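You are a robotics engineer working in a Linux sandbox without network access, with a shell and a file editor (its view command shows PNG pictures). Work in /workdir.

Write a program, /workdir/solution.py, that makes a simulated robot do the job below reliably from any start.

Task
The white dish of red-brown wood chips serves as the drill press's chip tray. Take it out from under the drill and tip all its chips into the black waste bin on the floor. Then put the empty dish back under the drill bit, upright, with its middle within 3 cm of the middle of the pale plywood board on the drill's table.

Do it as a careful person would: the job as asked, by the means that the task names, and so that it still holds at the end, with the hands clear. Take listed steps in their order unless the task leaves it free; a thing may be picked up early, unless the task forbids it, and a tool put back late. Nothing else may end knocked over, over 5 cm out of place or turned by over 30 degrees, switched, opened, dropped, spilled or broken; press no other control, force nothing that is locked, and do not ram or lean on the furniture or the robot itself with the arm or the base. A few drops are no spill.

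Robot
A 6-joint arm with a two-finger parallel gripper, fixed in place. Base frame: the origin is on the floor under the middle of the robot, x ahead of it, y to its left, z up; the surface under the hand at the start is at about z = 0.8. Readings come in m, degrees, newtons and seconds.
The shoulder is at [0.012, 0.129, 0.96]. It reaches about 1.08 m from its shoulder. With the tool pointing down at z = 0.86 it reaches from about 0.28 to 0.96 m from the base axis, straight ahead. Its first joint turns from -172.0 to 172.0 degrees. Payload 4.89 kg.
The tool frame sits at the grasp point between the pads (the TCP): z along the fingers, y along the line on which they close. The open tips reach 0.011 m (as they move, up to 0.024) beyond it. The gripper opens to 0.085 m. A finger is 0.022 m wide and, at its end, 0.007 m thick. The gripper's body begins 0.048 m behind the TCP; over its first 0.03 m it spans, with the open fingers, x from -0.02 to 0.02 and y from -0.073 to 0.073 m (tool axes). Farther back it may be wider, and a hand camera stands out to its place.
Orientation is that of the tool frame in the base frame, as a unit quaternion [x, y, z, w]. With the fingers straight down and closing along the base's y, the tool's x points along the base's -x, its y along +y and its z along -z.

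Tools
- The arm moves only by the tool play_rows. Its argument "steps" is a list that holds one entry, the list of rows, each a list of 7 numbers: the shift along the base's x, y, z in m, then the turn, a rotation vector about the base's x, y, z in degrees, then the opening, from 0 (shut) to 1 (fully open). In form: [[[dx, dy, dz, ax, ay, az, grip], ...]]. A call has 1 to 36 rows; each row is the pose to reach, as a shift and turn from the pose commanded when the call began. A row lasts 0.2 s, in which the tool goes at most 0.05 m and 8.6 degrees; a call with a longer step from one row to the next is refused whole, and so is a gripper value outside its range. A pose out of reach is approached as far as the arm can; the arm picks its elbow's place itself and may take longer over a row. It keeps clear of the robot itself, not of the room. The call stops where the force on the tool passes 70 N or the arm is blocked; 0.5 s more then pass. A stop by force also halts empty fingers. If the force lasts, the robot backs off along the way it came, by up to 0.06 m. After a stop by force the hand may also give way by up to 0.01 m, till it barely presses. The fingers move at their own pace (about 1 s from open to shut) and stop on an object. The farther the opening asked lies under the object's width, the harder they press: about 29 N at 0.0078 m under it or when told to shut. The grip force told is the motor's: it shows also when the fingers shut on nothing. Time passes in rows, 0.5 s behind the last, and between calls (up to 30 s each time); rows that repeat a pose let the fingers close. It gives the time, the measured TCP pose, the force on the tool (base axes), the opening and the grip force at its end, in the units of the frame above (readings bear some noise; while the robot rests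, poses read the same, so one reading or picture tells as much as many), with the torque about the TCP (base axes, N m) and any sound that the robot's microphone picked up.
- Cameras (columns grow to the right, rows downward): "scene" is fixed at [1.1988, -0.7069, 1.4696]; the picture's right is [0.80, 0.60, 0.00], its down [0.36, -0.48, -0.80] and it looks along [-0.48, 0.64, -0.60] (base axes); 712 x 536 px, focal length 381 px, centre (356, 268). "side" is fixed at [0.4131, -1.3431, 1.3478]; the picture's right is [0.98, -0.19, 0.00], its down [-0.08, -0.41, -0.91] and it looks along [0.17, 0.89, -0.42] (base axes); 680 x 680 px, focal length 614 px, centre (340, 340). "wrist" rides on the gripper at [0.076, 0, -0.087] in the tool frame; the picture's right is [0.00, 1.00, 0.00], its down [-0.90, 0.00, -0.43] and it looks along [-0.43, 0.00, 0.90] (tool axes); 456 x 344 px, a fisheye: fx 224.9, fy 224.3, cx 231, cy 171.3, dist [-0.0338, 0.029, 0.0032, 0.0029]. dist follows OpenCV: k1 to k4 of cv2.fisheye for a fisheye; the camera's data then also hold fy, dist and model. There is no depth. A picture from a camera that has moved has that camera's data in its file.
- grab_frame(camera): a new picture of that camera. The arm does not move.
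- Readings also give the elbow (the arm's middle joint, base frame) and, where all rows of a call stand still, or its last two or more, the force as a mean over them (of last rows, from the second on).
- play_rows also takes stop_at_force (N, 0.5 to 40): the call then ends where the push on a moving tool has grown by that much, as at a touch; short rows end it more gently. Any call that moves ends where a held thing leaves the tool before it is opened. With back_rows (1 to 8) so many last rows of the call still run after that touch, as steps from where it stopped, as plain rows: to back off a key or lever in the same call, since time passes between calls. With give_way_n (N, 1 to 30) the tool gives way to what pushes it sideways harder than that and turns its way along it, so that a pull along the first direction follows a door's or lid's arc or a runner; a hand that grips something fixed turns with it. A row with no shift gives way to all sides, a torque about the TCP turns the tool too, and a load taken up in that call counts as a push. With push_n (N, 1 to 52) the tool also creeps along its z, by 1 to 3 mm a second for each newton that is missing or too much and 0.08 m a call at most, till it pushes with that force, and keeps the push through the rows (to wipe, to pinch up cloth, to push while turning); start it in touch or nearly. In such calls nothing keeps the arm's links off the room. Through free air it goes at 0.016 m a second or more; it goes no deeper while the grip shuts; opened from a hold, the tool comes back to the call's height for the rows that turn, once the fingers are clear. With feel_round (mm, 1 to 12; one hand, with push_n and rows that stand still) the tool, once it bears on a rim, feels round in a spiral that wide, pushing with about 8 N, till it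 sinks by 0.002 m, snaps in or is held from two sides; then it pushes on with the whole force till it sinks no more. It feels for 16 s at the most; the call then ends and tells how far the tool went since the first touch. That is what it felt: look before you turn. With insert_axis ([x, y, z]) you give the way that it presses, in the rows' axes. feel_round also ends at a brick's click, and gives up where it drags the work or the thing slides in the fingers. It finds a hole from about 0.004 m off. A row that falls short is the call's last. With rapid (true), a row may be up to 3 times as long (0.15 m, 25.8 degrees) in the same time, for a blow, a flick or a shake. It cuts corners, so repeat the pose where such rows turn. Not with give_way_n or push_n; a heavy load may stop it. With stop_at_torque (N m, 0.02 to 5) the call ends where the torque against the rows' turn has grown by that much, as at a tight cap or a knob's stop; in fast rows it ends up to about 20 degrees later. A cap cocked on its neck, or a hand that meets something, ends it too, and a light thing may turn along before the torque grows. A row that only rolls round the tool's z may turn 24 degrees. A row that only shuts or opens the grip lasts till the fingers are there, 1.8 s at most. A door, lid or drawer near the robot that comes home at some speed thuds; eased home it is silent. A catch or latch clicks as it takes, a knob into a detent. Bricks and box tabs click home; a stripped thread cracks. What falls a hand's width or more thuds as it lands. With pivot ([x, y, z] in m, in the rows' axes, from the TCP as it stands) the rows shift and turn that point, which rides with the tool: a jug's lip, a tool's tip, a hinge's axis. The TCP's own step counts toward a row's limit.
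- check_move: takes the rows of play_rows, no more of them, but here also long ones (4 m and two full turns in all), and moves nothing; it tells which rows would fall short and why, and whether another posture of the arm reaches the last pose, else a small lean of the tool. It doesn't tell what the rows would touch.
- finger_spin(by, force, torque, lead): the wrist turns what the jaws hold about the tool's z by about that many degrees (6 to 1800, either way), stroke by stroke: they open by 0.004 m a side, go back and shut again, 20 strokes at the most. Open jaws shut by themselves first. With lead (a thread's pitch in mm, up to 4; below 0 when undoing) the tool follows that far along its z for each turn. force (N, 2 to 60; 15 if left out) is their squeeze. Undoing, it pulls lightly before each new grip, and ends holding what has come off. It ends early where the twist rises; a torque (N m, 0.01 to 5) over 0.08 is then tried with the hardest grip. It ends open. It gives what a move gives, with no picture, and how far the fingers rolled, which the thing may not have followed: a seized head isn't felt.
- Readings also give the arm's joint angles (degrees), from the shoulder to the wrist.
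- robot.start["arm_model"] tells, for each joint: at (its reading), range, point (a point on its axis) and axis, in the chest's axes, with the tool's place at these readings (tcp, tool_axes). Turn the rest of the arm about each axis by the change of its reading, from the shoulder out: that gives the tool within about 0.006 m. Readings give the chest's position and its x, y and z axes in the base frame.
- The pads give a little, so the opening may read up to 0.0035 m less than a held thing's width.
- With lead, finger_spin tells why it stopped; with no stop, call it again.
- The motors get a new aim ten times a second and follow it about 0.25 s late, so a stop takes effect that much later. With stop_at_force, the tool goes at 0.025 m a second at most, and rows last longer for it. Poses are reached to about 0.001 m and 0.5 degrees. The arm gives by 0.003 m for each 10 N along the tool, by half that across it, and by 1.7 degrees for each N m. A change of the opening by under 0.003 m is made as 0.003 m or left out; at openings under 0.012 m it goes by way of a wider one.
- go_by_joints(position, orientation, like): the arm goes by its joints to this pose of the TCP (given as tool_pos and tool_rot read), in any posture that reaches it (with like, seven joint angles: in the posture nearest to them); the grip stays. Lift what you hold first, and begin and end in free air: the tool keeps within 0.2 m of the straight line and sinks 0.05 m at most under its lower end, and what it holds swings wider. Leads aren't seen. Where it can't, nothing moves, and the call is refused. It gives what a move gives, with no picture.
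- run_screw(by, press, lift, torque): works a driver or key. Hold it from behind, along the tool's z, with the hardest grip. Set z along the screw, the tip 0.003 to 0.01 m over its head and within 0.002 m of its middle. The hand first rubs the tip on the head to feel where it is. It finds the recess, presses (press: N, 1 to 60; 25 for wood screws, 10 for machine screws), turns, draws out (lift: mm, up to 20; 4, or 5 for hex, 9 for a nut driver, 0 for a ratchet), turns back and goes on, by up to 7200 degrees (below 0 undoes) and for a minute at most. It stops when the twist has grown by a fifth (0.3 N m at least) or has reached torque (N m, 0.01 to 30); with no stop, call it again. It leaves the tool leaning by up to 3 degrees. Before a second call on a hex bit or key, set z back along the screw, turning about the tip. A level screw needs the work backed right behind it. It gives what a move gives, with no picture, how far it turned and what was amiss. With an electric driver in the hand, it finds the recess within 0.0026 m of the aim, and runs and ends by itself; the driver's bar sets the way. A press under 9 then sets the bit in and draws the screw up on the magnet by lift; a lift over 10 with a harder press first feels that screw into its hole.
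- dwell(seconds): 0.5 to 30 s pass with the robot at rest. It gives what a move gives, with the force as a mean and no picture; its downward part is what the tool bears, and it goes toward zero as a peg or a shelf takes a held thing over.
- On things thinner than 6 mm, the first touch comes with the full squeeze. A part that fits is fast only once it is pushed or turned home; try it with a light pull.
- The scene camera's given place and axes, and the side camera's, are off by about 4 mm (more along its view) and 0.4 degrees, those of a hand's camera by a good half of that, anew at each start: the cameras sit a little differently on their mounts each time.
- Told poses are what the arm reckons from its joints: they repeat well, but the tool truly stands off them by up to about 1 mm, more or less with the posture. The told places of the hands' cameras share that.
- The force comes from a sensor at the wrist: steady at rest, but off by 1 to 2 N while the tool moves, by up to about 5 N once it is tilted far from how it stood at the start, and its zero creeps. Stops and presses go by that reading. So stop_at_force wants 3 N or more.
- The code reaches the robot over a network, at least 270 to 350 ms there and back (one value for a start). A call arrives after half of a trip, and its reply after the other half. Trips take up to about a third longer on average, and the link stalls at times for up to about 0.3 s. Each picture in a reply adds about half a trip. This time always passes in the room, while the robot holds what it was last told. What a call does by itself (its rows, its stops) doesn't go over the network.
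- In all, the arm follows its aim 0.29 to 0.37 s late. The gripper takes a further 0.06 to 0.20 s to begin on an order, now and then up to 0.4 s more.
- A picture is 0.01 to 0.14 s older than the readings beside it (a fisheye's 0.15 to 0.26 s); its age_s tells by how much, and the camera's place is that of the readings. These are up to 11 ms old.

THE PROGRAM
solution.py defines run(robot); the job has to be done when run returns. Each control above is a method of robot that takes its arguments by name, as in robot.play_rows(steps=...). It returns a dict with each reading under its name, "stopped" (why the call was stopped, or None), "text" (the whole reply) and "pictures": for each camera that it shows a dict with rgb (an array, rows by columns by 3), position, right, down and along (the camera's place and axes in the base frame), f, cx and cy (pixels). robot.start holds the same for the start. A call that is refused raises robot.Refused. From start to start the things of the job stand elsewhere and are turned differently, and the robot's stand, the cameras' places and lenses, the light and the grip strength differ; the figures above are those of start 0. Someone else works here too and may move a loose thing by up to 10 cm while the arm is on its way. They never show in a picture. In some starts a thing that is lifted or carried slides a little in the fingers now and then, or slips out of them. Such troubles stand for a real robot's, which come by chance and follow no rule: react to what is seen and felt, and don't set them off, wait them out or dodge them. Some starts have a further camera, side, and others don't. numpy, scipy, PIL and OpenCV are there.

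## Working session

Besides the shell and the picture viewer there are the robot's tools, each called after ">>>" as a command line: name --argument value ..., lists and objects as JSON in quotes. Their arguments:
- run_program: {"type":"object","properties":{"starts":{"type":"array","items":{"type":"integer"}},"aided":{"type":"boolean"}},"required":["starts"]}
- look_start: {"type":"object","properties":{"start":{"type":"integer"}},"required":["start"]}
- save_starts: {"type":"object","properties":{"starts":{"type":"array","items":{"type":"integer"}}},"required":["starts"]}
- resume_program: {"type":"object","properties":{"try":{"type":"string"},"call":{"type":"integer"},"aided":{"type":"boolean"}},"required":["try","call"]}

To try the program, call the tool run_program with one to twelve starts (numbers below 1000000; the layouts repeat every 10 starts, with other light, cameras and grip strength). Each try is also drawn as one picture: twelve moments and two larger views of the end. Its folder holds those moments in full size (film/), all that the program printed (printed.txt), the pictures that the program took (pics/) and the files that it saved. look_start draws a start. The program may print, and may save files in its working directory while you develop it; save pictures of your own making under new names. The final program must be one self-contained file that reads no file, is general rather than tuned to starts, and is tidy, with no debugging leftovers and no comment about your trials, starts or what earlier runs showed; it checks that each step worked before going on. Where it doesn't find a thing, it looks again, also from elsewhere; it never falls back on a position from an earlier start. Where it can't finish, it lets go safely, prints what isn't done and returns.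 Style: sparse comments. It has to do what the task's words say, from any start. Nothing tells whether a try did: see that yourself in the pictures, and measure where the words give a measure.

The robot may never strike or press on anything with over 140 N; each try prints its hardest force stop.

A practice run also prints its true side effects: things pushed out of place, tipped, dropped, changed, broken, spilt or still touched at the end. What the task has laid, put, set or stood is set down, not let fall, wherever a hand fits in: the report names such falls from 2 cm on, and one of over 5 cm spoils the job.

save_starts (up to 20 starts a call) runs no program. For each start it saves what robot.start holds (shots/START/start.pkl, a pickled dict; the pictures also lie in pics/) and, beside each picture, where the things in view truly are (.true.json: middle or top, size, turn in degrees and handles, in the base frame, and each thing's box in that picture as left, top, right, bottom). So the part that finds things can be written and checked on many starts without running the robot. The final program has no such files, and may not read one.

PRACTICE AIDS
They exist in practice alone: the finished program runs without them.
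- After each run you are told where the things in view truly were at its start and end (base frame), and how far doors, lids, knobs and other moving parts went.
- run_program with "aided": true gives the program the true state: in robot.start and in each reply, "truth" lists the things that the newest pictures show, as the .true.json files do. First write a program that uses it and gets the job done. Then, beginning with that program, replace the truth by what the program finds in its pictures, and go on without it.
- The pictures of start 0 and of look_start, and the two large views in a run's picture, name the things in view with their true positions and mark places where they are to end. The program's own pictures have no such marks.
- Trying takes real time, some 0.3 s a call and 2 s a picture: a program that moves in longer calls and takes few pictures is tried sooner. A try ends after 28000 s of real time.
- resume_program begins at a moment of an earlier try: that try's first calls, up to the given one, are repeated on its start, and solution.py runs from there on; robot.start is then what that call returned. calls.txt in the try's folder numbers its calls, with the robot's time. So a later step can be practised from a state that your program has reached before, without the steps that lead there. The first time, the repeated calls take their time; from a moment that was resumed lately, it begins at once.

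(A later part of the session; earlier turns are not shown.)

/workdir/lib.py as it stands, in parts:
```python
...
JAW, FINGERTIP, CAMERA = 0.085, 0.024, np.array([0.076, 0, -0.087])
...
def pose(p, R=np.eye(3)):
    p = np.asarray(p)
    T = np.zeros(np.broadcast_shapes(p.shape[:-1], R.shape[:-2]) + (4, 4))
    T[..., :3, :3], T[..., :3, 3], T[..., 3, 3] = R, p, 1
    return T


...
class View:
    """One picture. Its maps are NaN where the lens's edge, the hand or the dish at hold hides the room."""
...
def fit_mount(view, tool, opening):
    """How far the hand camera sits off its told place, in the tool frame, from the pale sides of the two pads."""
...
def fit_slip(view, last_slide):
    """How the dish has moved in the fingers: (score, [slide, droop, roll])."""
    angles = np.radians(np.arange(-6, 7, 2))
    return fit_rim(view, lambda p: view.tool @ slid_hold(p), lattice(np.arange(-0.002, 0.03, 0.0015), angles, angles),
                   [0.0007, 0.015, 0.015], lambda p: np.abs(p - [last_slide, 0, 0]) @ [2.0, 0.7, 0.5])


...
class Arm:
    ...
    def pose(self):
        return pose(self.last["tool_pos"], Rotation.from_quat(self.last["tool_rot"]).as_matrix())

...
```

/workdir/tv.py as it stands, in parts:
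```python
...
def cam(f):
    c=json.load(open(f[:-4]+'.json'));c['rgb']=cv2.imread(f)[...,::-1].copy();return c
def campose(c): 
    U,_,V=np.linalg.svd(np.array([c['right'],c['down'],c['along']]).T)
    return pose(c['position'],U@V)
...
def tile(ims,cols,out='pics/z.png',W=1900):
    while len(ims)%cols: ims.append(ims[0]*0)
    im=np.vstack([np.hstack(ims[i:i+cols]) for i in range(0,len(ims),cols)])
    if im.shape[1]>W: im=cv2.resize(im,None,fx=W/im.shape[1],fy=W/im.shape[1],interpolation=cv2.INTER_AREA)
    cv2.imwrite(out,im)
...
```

View /workdir/pics/seq_7753.png

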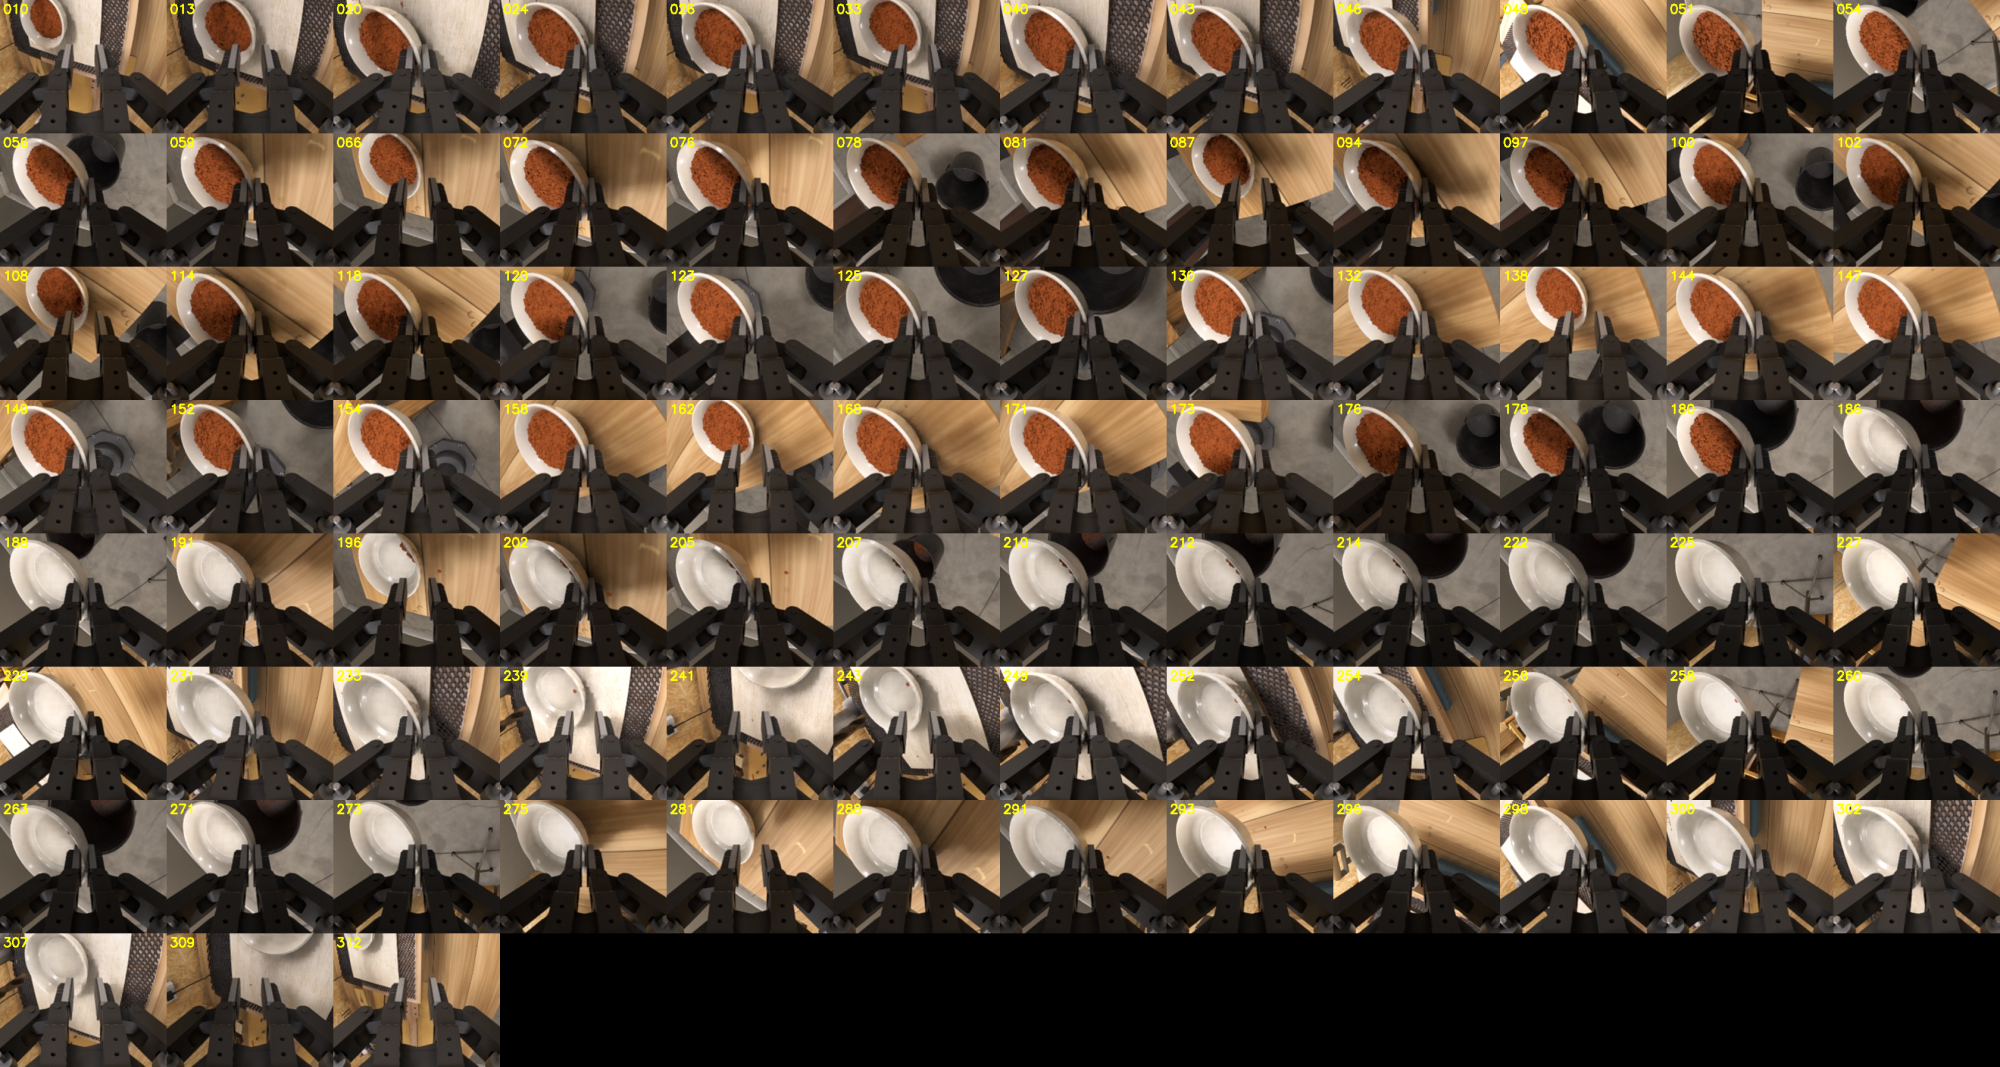

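View /workdir/pics/seq_7758.png

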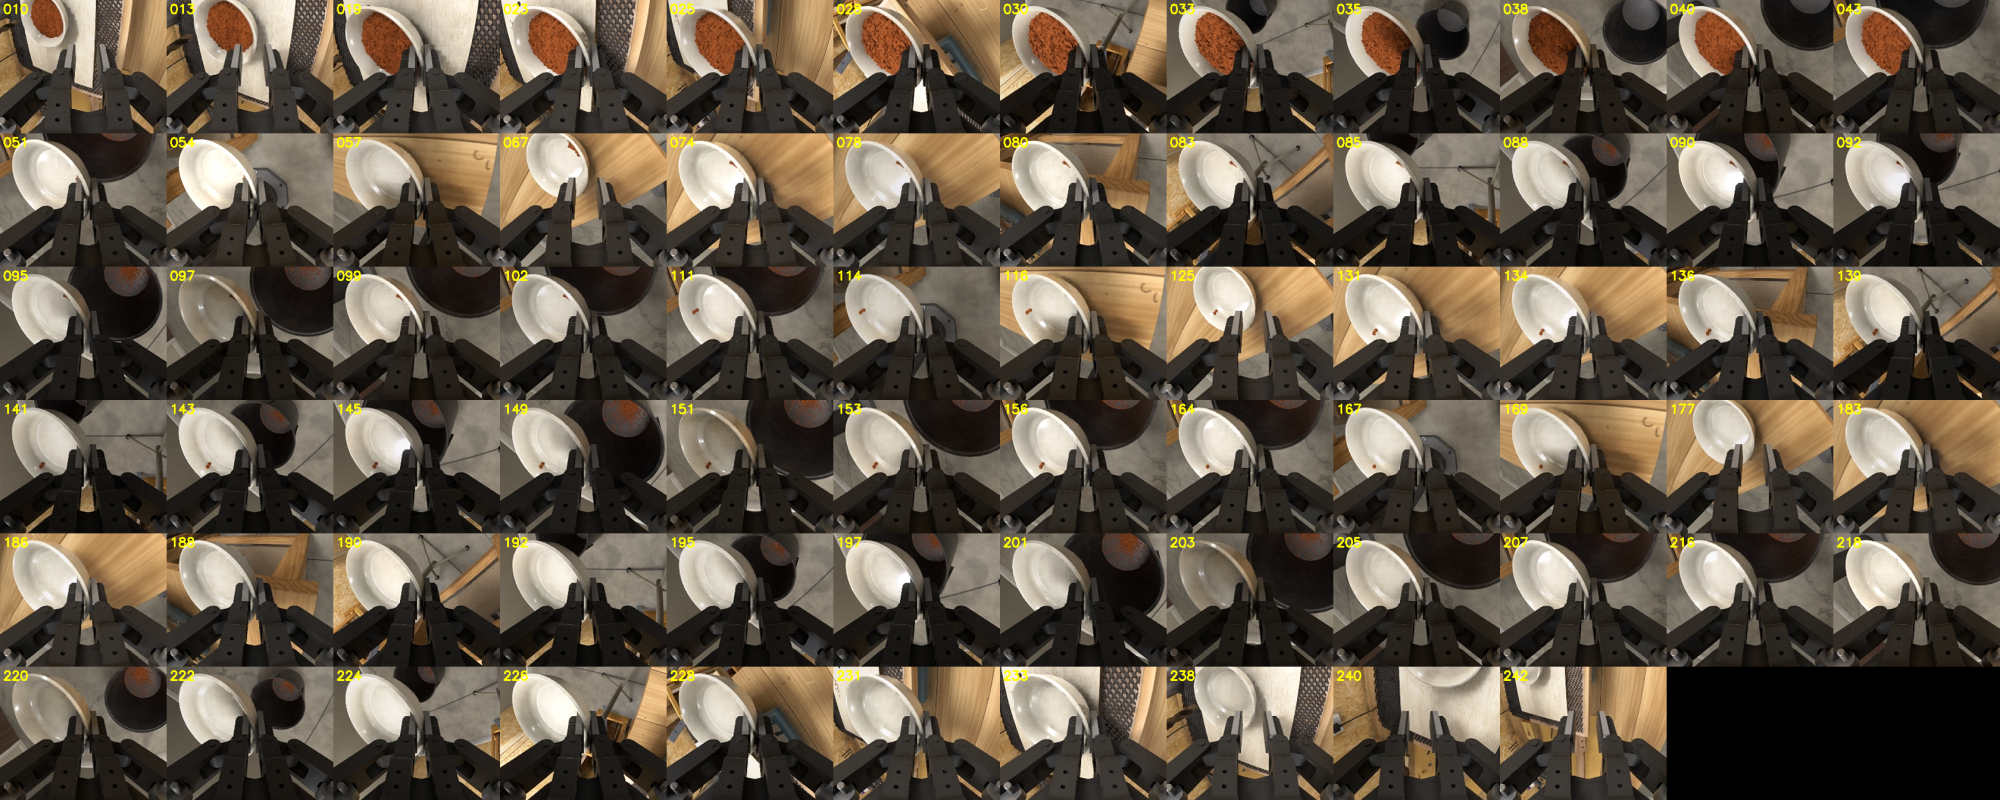

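View /workdir/pics/seq_7754.png

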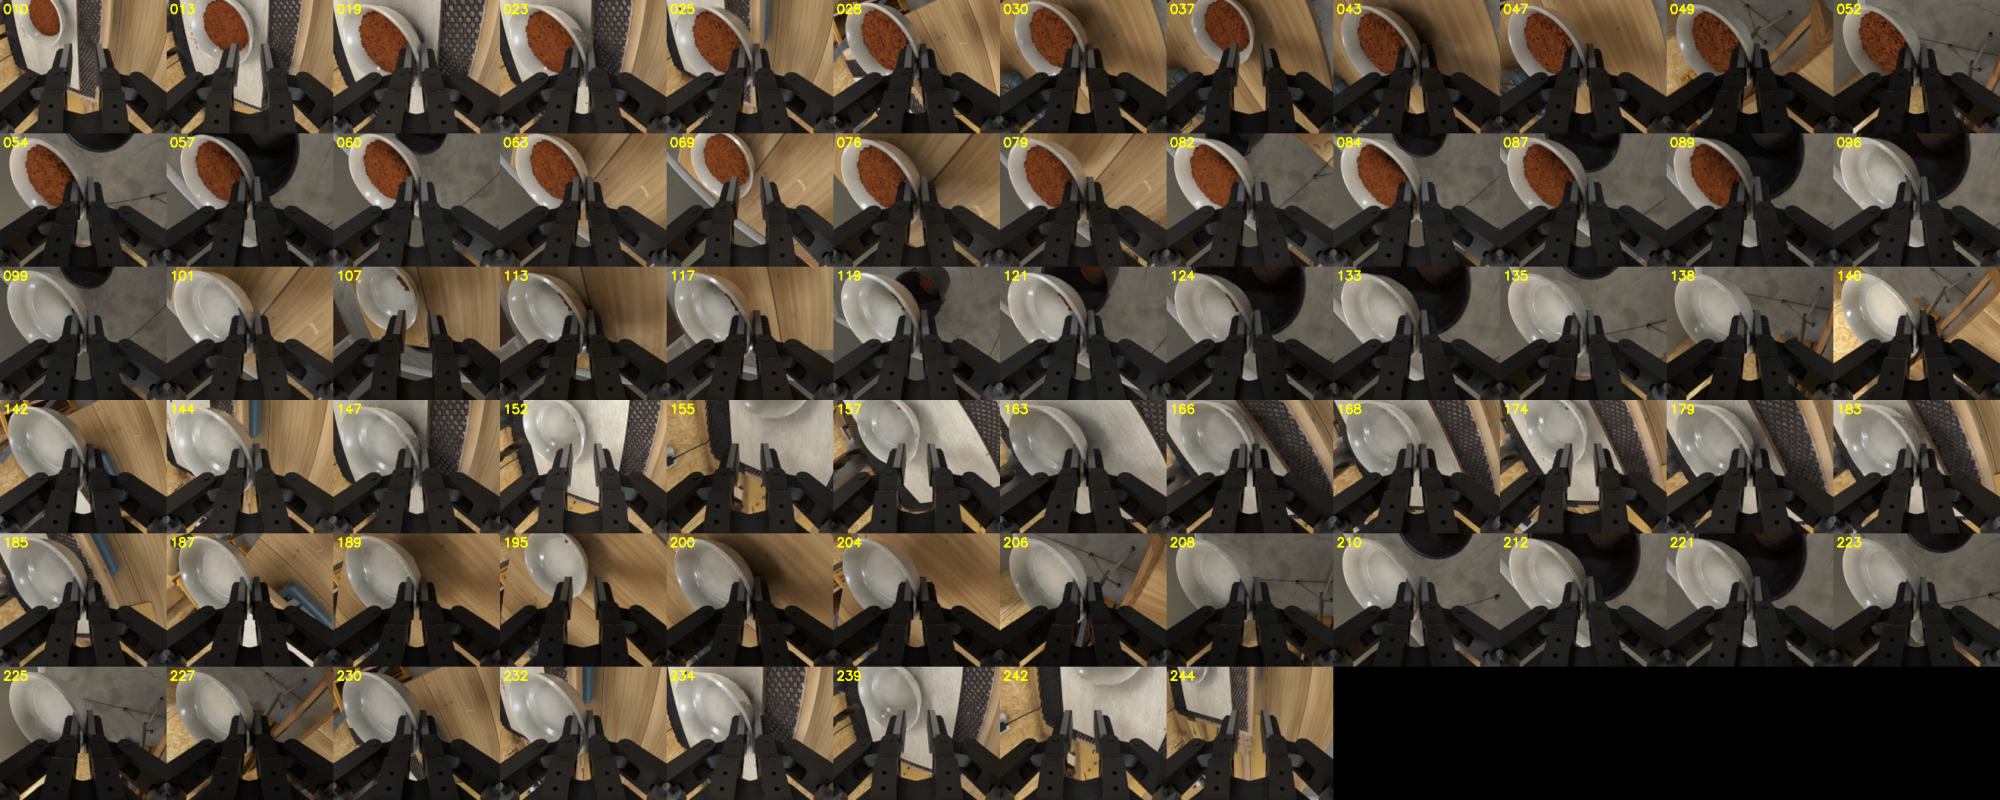

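```bash
cd /workdir && cat > t37.py <<'EOF'
from tv import *
import sys
for run in sorted(glob.glob('runs/043_start*')):
    fs=sorted(glob.glob(f'{run}/pics/*wrist.png'))
    c0=cam(fs[0])
    R=Rotation.from_quat([0,1,0,0]).as_matrix()
    Rm=campose(c0)[:3,:3].T@R
    M=pose(-Rm@CAMERA,Rm)
    T0=campose(c0)@M
    mnt=fit_mount(View(c0),T0,0.085)
    out=[];last=0
    for f in fs[3:]:
        c=cam(f);T=campose(c)@M
        v=View({**c,'position':np.array(c['position'])+T[:3,:3]@mnt},T)
        s,p=fit_slip(v,last)
        if s>0.2 and p[0]<0.025: out.append('%s:%.0f'%(f.split('/')[-1][:3],p[0]*1000));last=p[0]
        else: out.append('|');last=0
    print(run[-4:],' '.join(out),flush=True)
EOF
timeout 550 python3 t37.py
```

```text
7750 | | 019:3 023:4 025:4 028:4 030:4 033:4 035:4 043:4 045:4 048:4 | 064:3 068:3 071:3 073:3 083:3 086:4 088:4 090:4 093:4 | | |
7751 | | 022:-0 025:-1 028:-1 030:-1 033:-1 035:-1 038:-1 040:-0 050:-0 053:-0 056:0 | 070:1 074:1 076:1 079:2 081:2 084:2 094:1 096:1 098:0 101:0 103:1 105:1 108:1 | | |
7752 | | 019:4 023:4 025:4 028:4 030:4 033:4 041:4 043:4 046:3 | 060:-1 063:-1 066:-1 068:-1 071:-1 084:-1 086:-1 088:-0 091:0 093:-0 095:0 | | |
7753 | | 020:5 024:17 026:17 | 040:5 043:5 046:8 048:8 051:8 054:8 056:8 059:12 | 072:1 076:1 078:9 081:9 | 094:1 097:2 100:8 102:8 | 114:2 118:3 120:3 123:3 125:8 127:14 130:14 132:14 | 144:2 147:5 149:4 152:11 154:13 156:13 | 168:2 171:2 173:2 176:1 178:1 180:1 186:0 188:1 191:0 | 202:2 205:2 207:2 210:2 212:3 214:3 222:3 225:2 227:2 229:3 231:3 233:3 | | | 249:5 252:5 254:5 256:5 258:5 260:4 263:5 271:20 273:19 275:20 | 288:1 291:2 293:2 296:2 298:3 300:2 302:1 | | |
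7754 | | 019:4 023:4 025:4 028:10 030:16 | 043:0 047:0 049:3 052:2 054:2 057:14 060:19 063:19 | 076:0 079:0 082:0 084:0 087:2 089:2 096:2 099:2 101:2 | 113:-1 117:-1 119:-1 121:-2 124:-2 133:-3 135:-3 138:-2 140:-2 142:-1 144:-1 147:-2 | | | 163:3 166:16 168:16 | 179:4 183:5 185:5 187:11 189:11 | 200:0 204:1 206:0 208:-0 210:-0 212:0 221:0 223:-1 225:-1 227:-0 230:0 232:0 234:0 | | |
7755 | | 019:2 023:1 025:2 028:5 030:2 033:2 035:2 038:5 046:9 048:9 051:9 | 064:2 067:3 070:2 072:2 082:1 085:-0 087:-0 089:0 092:0 094:1 | | |
7756 | | 019:3 023:3 025:3 028:4 030:3 033:3 035:3 043:3 045:4 048:4 | 062:-1 065:-1 068:-1 070:-2 073:-2 083:-3 085:-4 087:-4 090:-2 092:-2 095:-4 | | |
7757 | | 019:4 023:4 025:5 028:5 030:3 033:4 035:4 038:4 048:4 051:5 053:5 | 069:-0 072:-0 075:-0 077:-0 079:-0 092:-1 094:-1 097:-1 099:-1 101:0 104:0 106:-2 | | |
7758 | | 019:3 023:3 025:3 028:2 030:2 033:2 035:2 038:3 040:3 043:3 051:3 054:4 057:4 | 074:0 078:0 080:1 083:0 085:-0 088:0 090:-1 092:-1 095:-0 097:1 099:1 102:1 111:0 114:1 116:1 | 131:0 134:0 136:0 139:-1 141:-2 143:-1 145:-1 149:-1 151:-1 153:-0 156:-0 164:-1 167:-0 169:-0 | 183:0 186:1 188:1 190:0 192:-1 195:0 197:-0 201:-0 203:0 205:1 207:1 216:1 218:1 220:1 222:1 224:-1 226:-0 228:1 231:1 233:1 | | 242:20
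7759 | | 020:4 023:4 026:6 028:6 031:6 034:6 036:5 039:6 041:6 044:6 046:8 056:8 059:5 061:9 064:12 067:13 069:13 | 084:2 088:3 090:1 093:-1 095:3 107:4 110:3 112:4 114:4 117:5 119:4 | | |
```

View /workdir/pics/zs.png

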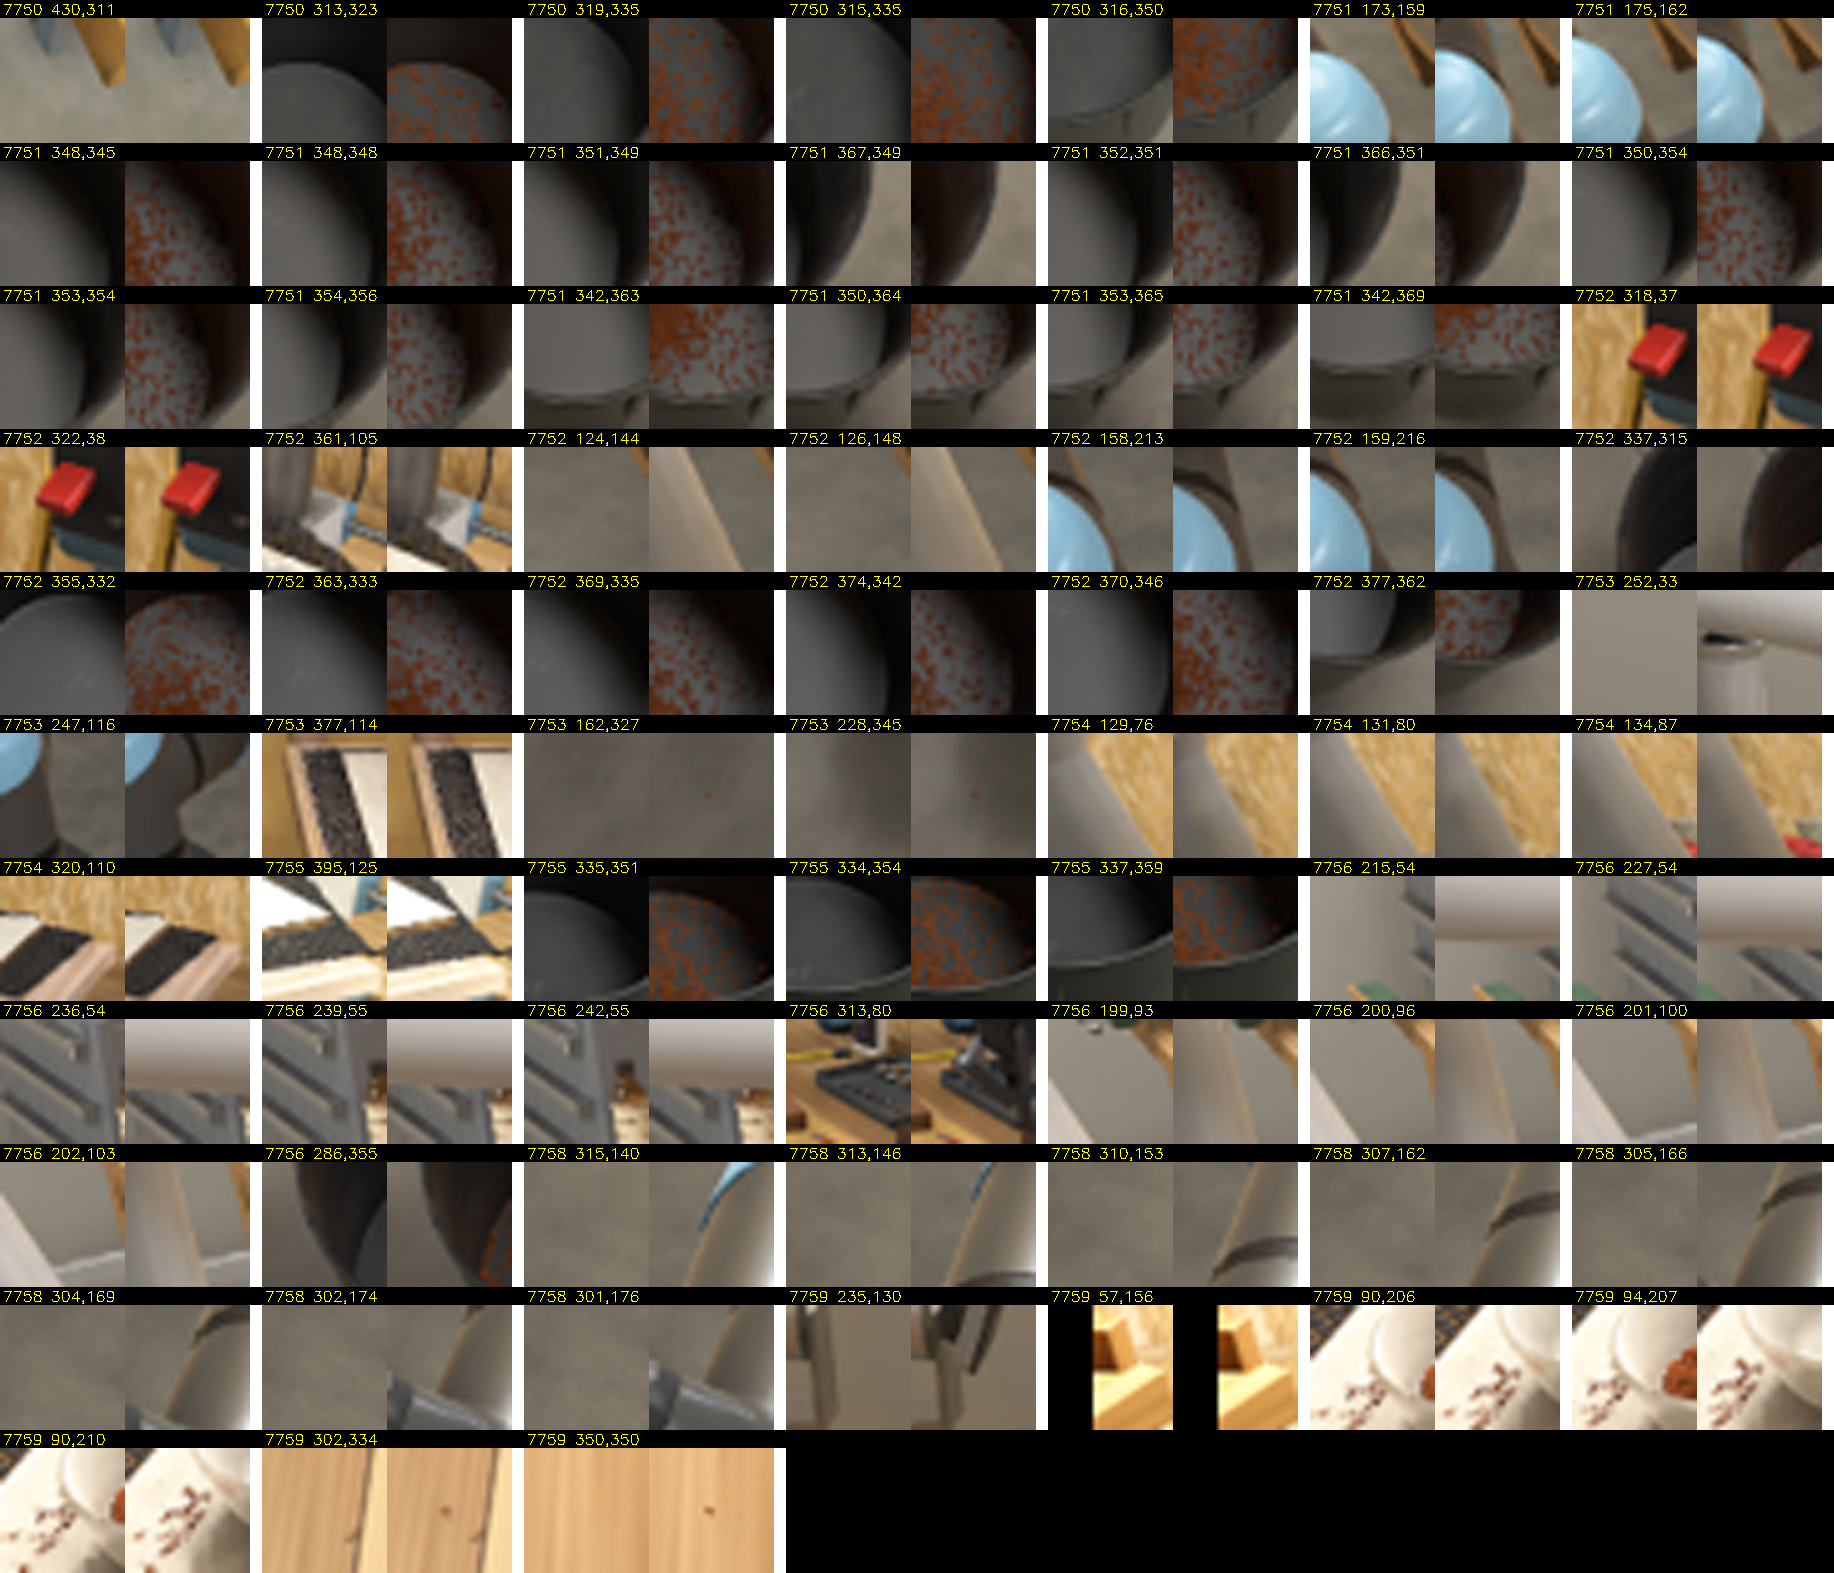

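```bash
cd /workdir && python3 - <<'EOF'
import numpy as np,glob,cv2
from tv import tile
E={7750:((.628,.483),(.62,.479)),7751:((.052,.732),(.05,.726)),7752:((.727,.512),(.727,.514)),7753:((.732,.516),(.727,.515)),7754:((.622,.48),(.62,.478)),7755:((.693,.553),(.69,.55)),7756:((.661,.522),(.655,.514)),7757:((.693,.484),(.691,.479)),7758:((.483,.695),(.477,.69)),7759:((.765,.478),(.761,.478))}
print({k:round(1000*np.linalg.norm(np.subtract(*v)),1) for k,v in E.items()})
ims=[]
for run in sorted(glob.glob('runs/043_start*')):
    fs=sorted(glob.glob(f'{run}/pics/*wrist.png'))
    for f in (fs[2],fs[-1]):
        a=cv2.resize(cv2.imread(f)[0:270,120:330],None,fx=1.8,fy=1.8,interpolation=cv2.INTER_CUBIC)
        cv2.putText(a,run[-4:]+(' start' if f==fs[2] else ' end'),(5,22),0,.8,(0,0,255),2);ims.append(a)
tile(ims[:10],5,'pics/ba1.png') if False else None
tile([ims[i] for i in (0,2,4,6,8,1,3,5,7,9)],5,'pics/ba1.png')
tile([ims[10+i] for i in (0,2,4,6,8,1,3,5,7,9)],5,'pics/ba2.png')
EOF
```

```text
{7750: np.float64(8.9), 7751: np.float64(6.3), 7752: np.float64(2.0), 7753: np.float64(5.1), 7754: np.float64(2.8), 7755: np.float64(4.2), 7756: np.float64(10.0), 7757: np.float64(5.4), 7758: np.float64(7.8), 7759: np.float64(4.0)}
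```

View /workdir/pics/ba1.png

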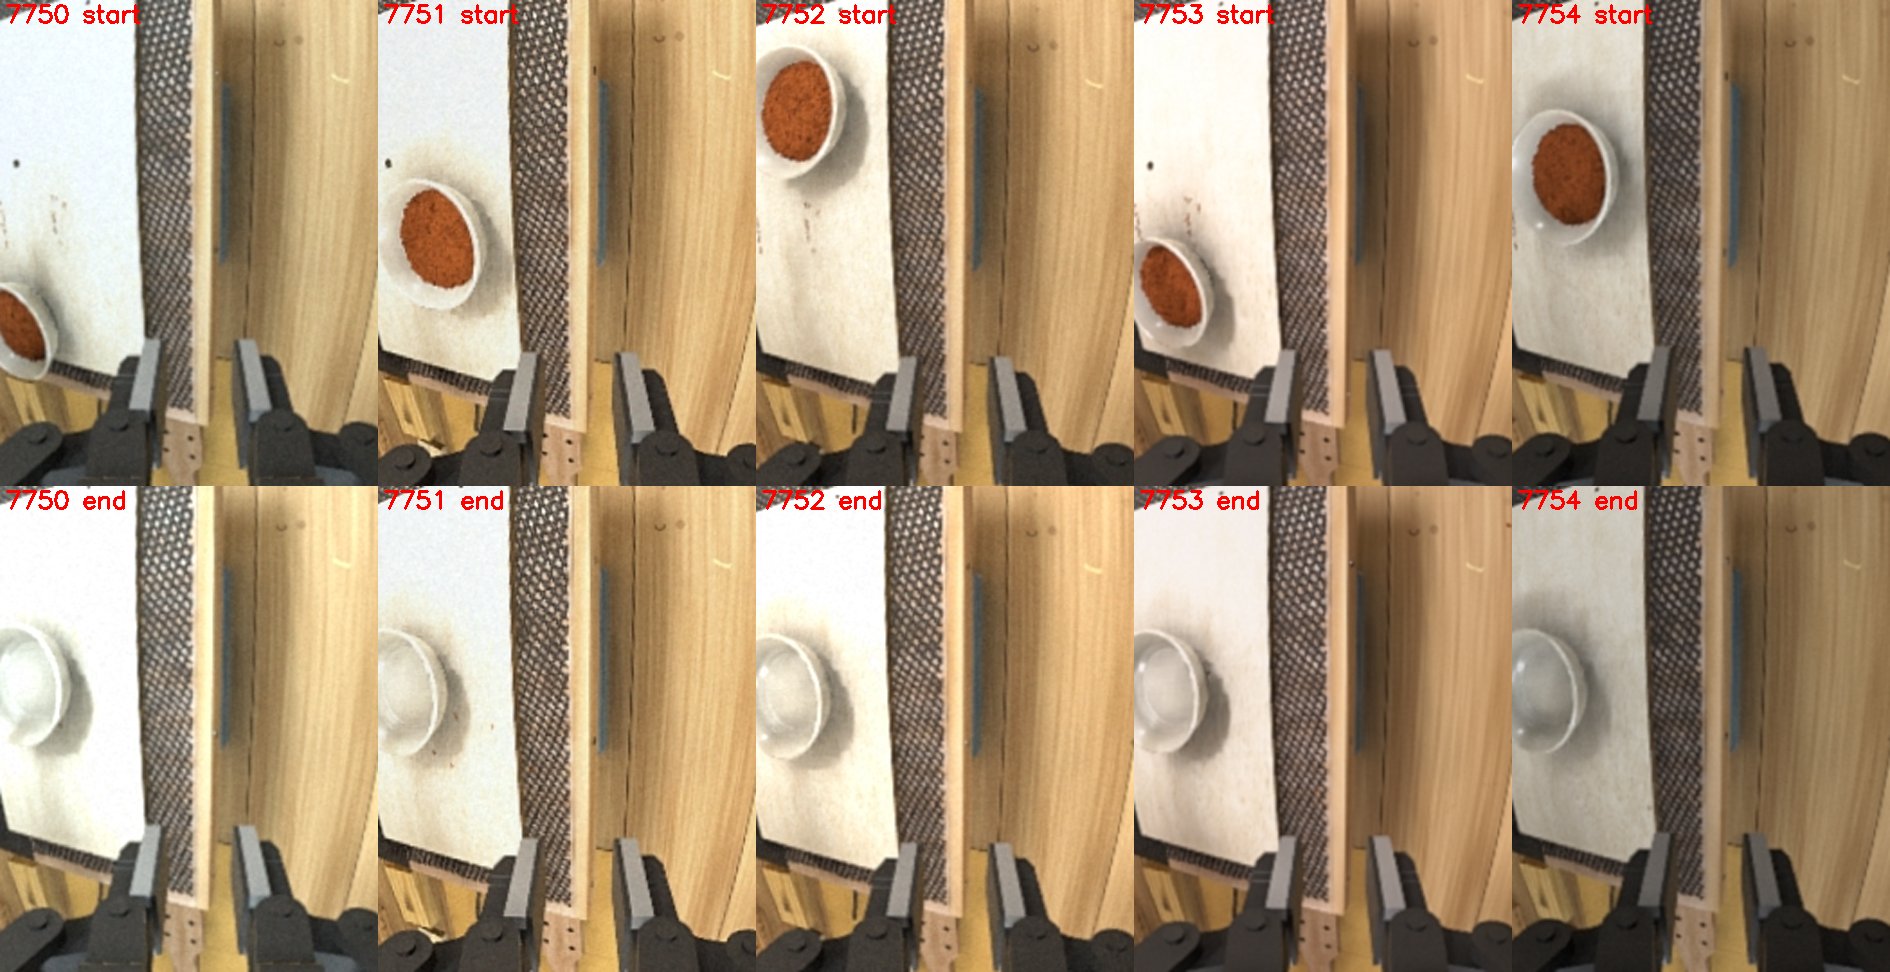

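View /workdir/pics/ba2.png

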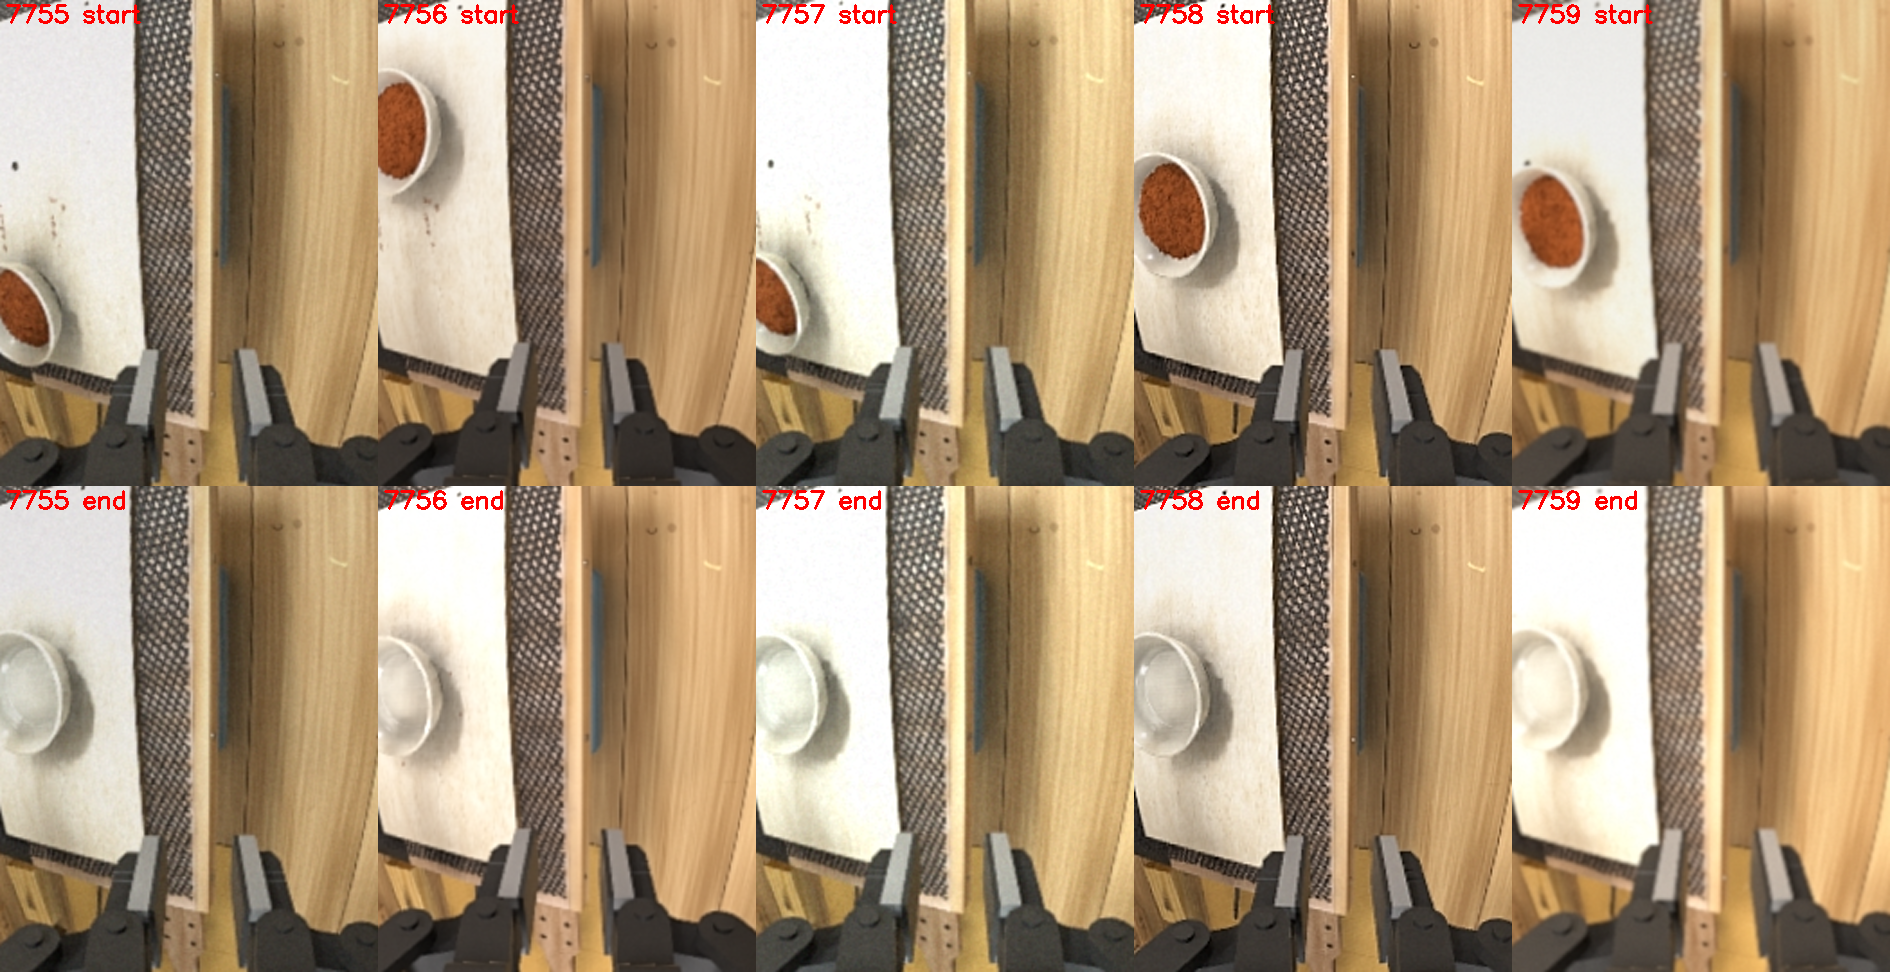

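```bash
cd /workdir && cmp solution.py runs/043_start7759/solution.py && echo same && grep -nE "^import|^from|#" solution.py
```

```text
same
2:import itertools
4:import cv2
5:import numpy as np
6:from scipy.ndimage import uniform_filter1d
7:from scipy.optimize import least_squares
8:from scipy.spatial.transform import Rotation
25:# Boxes round the fixed parts, from the board's middle: along it, toward the column, up.
27:    [-2.00, 0.26, -0.43, 0.50, -1.00, -BENCH_BELOW_BOARD],  # bench
28:    [-0.22, 0.25, -0.14, 0.25, -0.18, 0.00],  # drill table
29:    [0.35, 0.42, -0.11, 0.11, -1.00, 0.01],  # roller stand
30:    [-0.04, 0.04, 0.14, 0.23, 0.00, 0.30],  # column
31:    [-0.005, 0.005, 0.019, 0.029, 0.057, 0.17],  # bit
32:    [-0.025, 0.025, 0.00, 0.05, 0.165, 0.27],  # chuck
33:    [-0.07, 0.07, -0.045, 0.40, 0.26, 0.45],  # head
34:    [-0.03, 0.02, -0.08, 0.00, 0.30, 0.38],  # switch
35:    [-0.09, 0.09, -0.09, 0.40, 0.42, 0.56],  # belt cover
36:    [0.07, 0.17, -0.02, 0.30, 0.18, 0.52],  # feed handle
37:    [-0.10, -0.06, 0.00, 0.05, 0.26, 0.35],  # quill lock
38:    [-2.00, 2.00, 0.45, 0.60, -1.00, 1.50],  # wall
40:# Balls round the hand and its camera, in the tool frame: x, y, z, radius.
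66:# ---------------------------------------------------------------- poses
137:# The dish in the tool frame. Its own frame has the origin under its middle and x away from the fingers.
141:# ---------------------------------------------------------------- seeing
143:# The fingers and knuckles as the hand camera sees them when nearly shut: one half, in the tool frame.
439:# ---------------------------------------------------------------- planning
583:# ---------------------------------------------------------------- moving
657:# ---------------------------------------------------------------- the job
702:    # ------------------------------------------------------------ finding
786:    # ------------------------------------------------------------ gripping
814:            # The board lies loose on its mat, so the outer fingertip must not reach it.
877:        # The inner pad holds some chips back during a pour, so the next grip goes elsewhere on the rim.
918:    # ------------------------------------------------------------ emptying
948:            # Single chips cling to the wall until it overhangs.
967:    # ------------------------------------------------------------ putting back
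```

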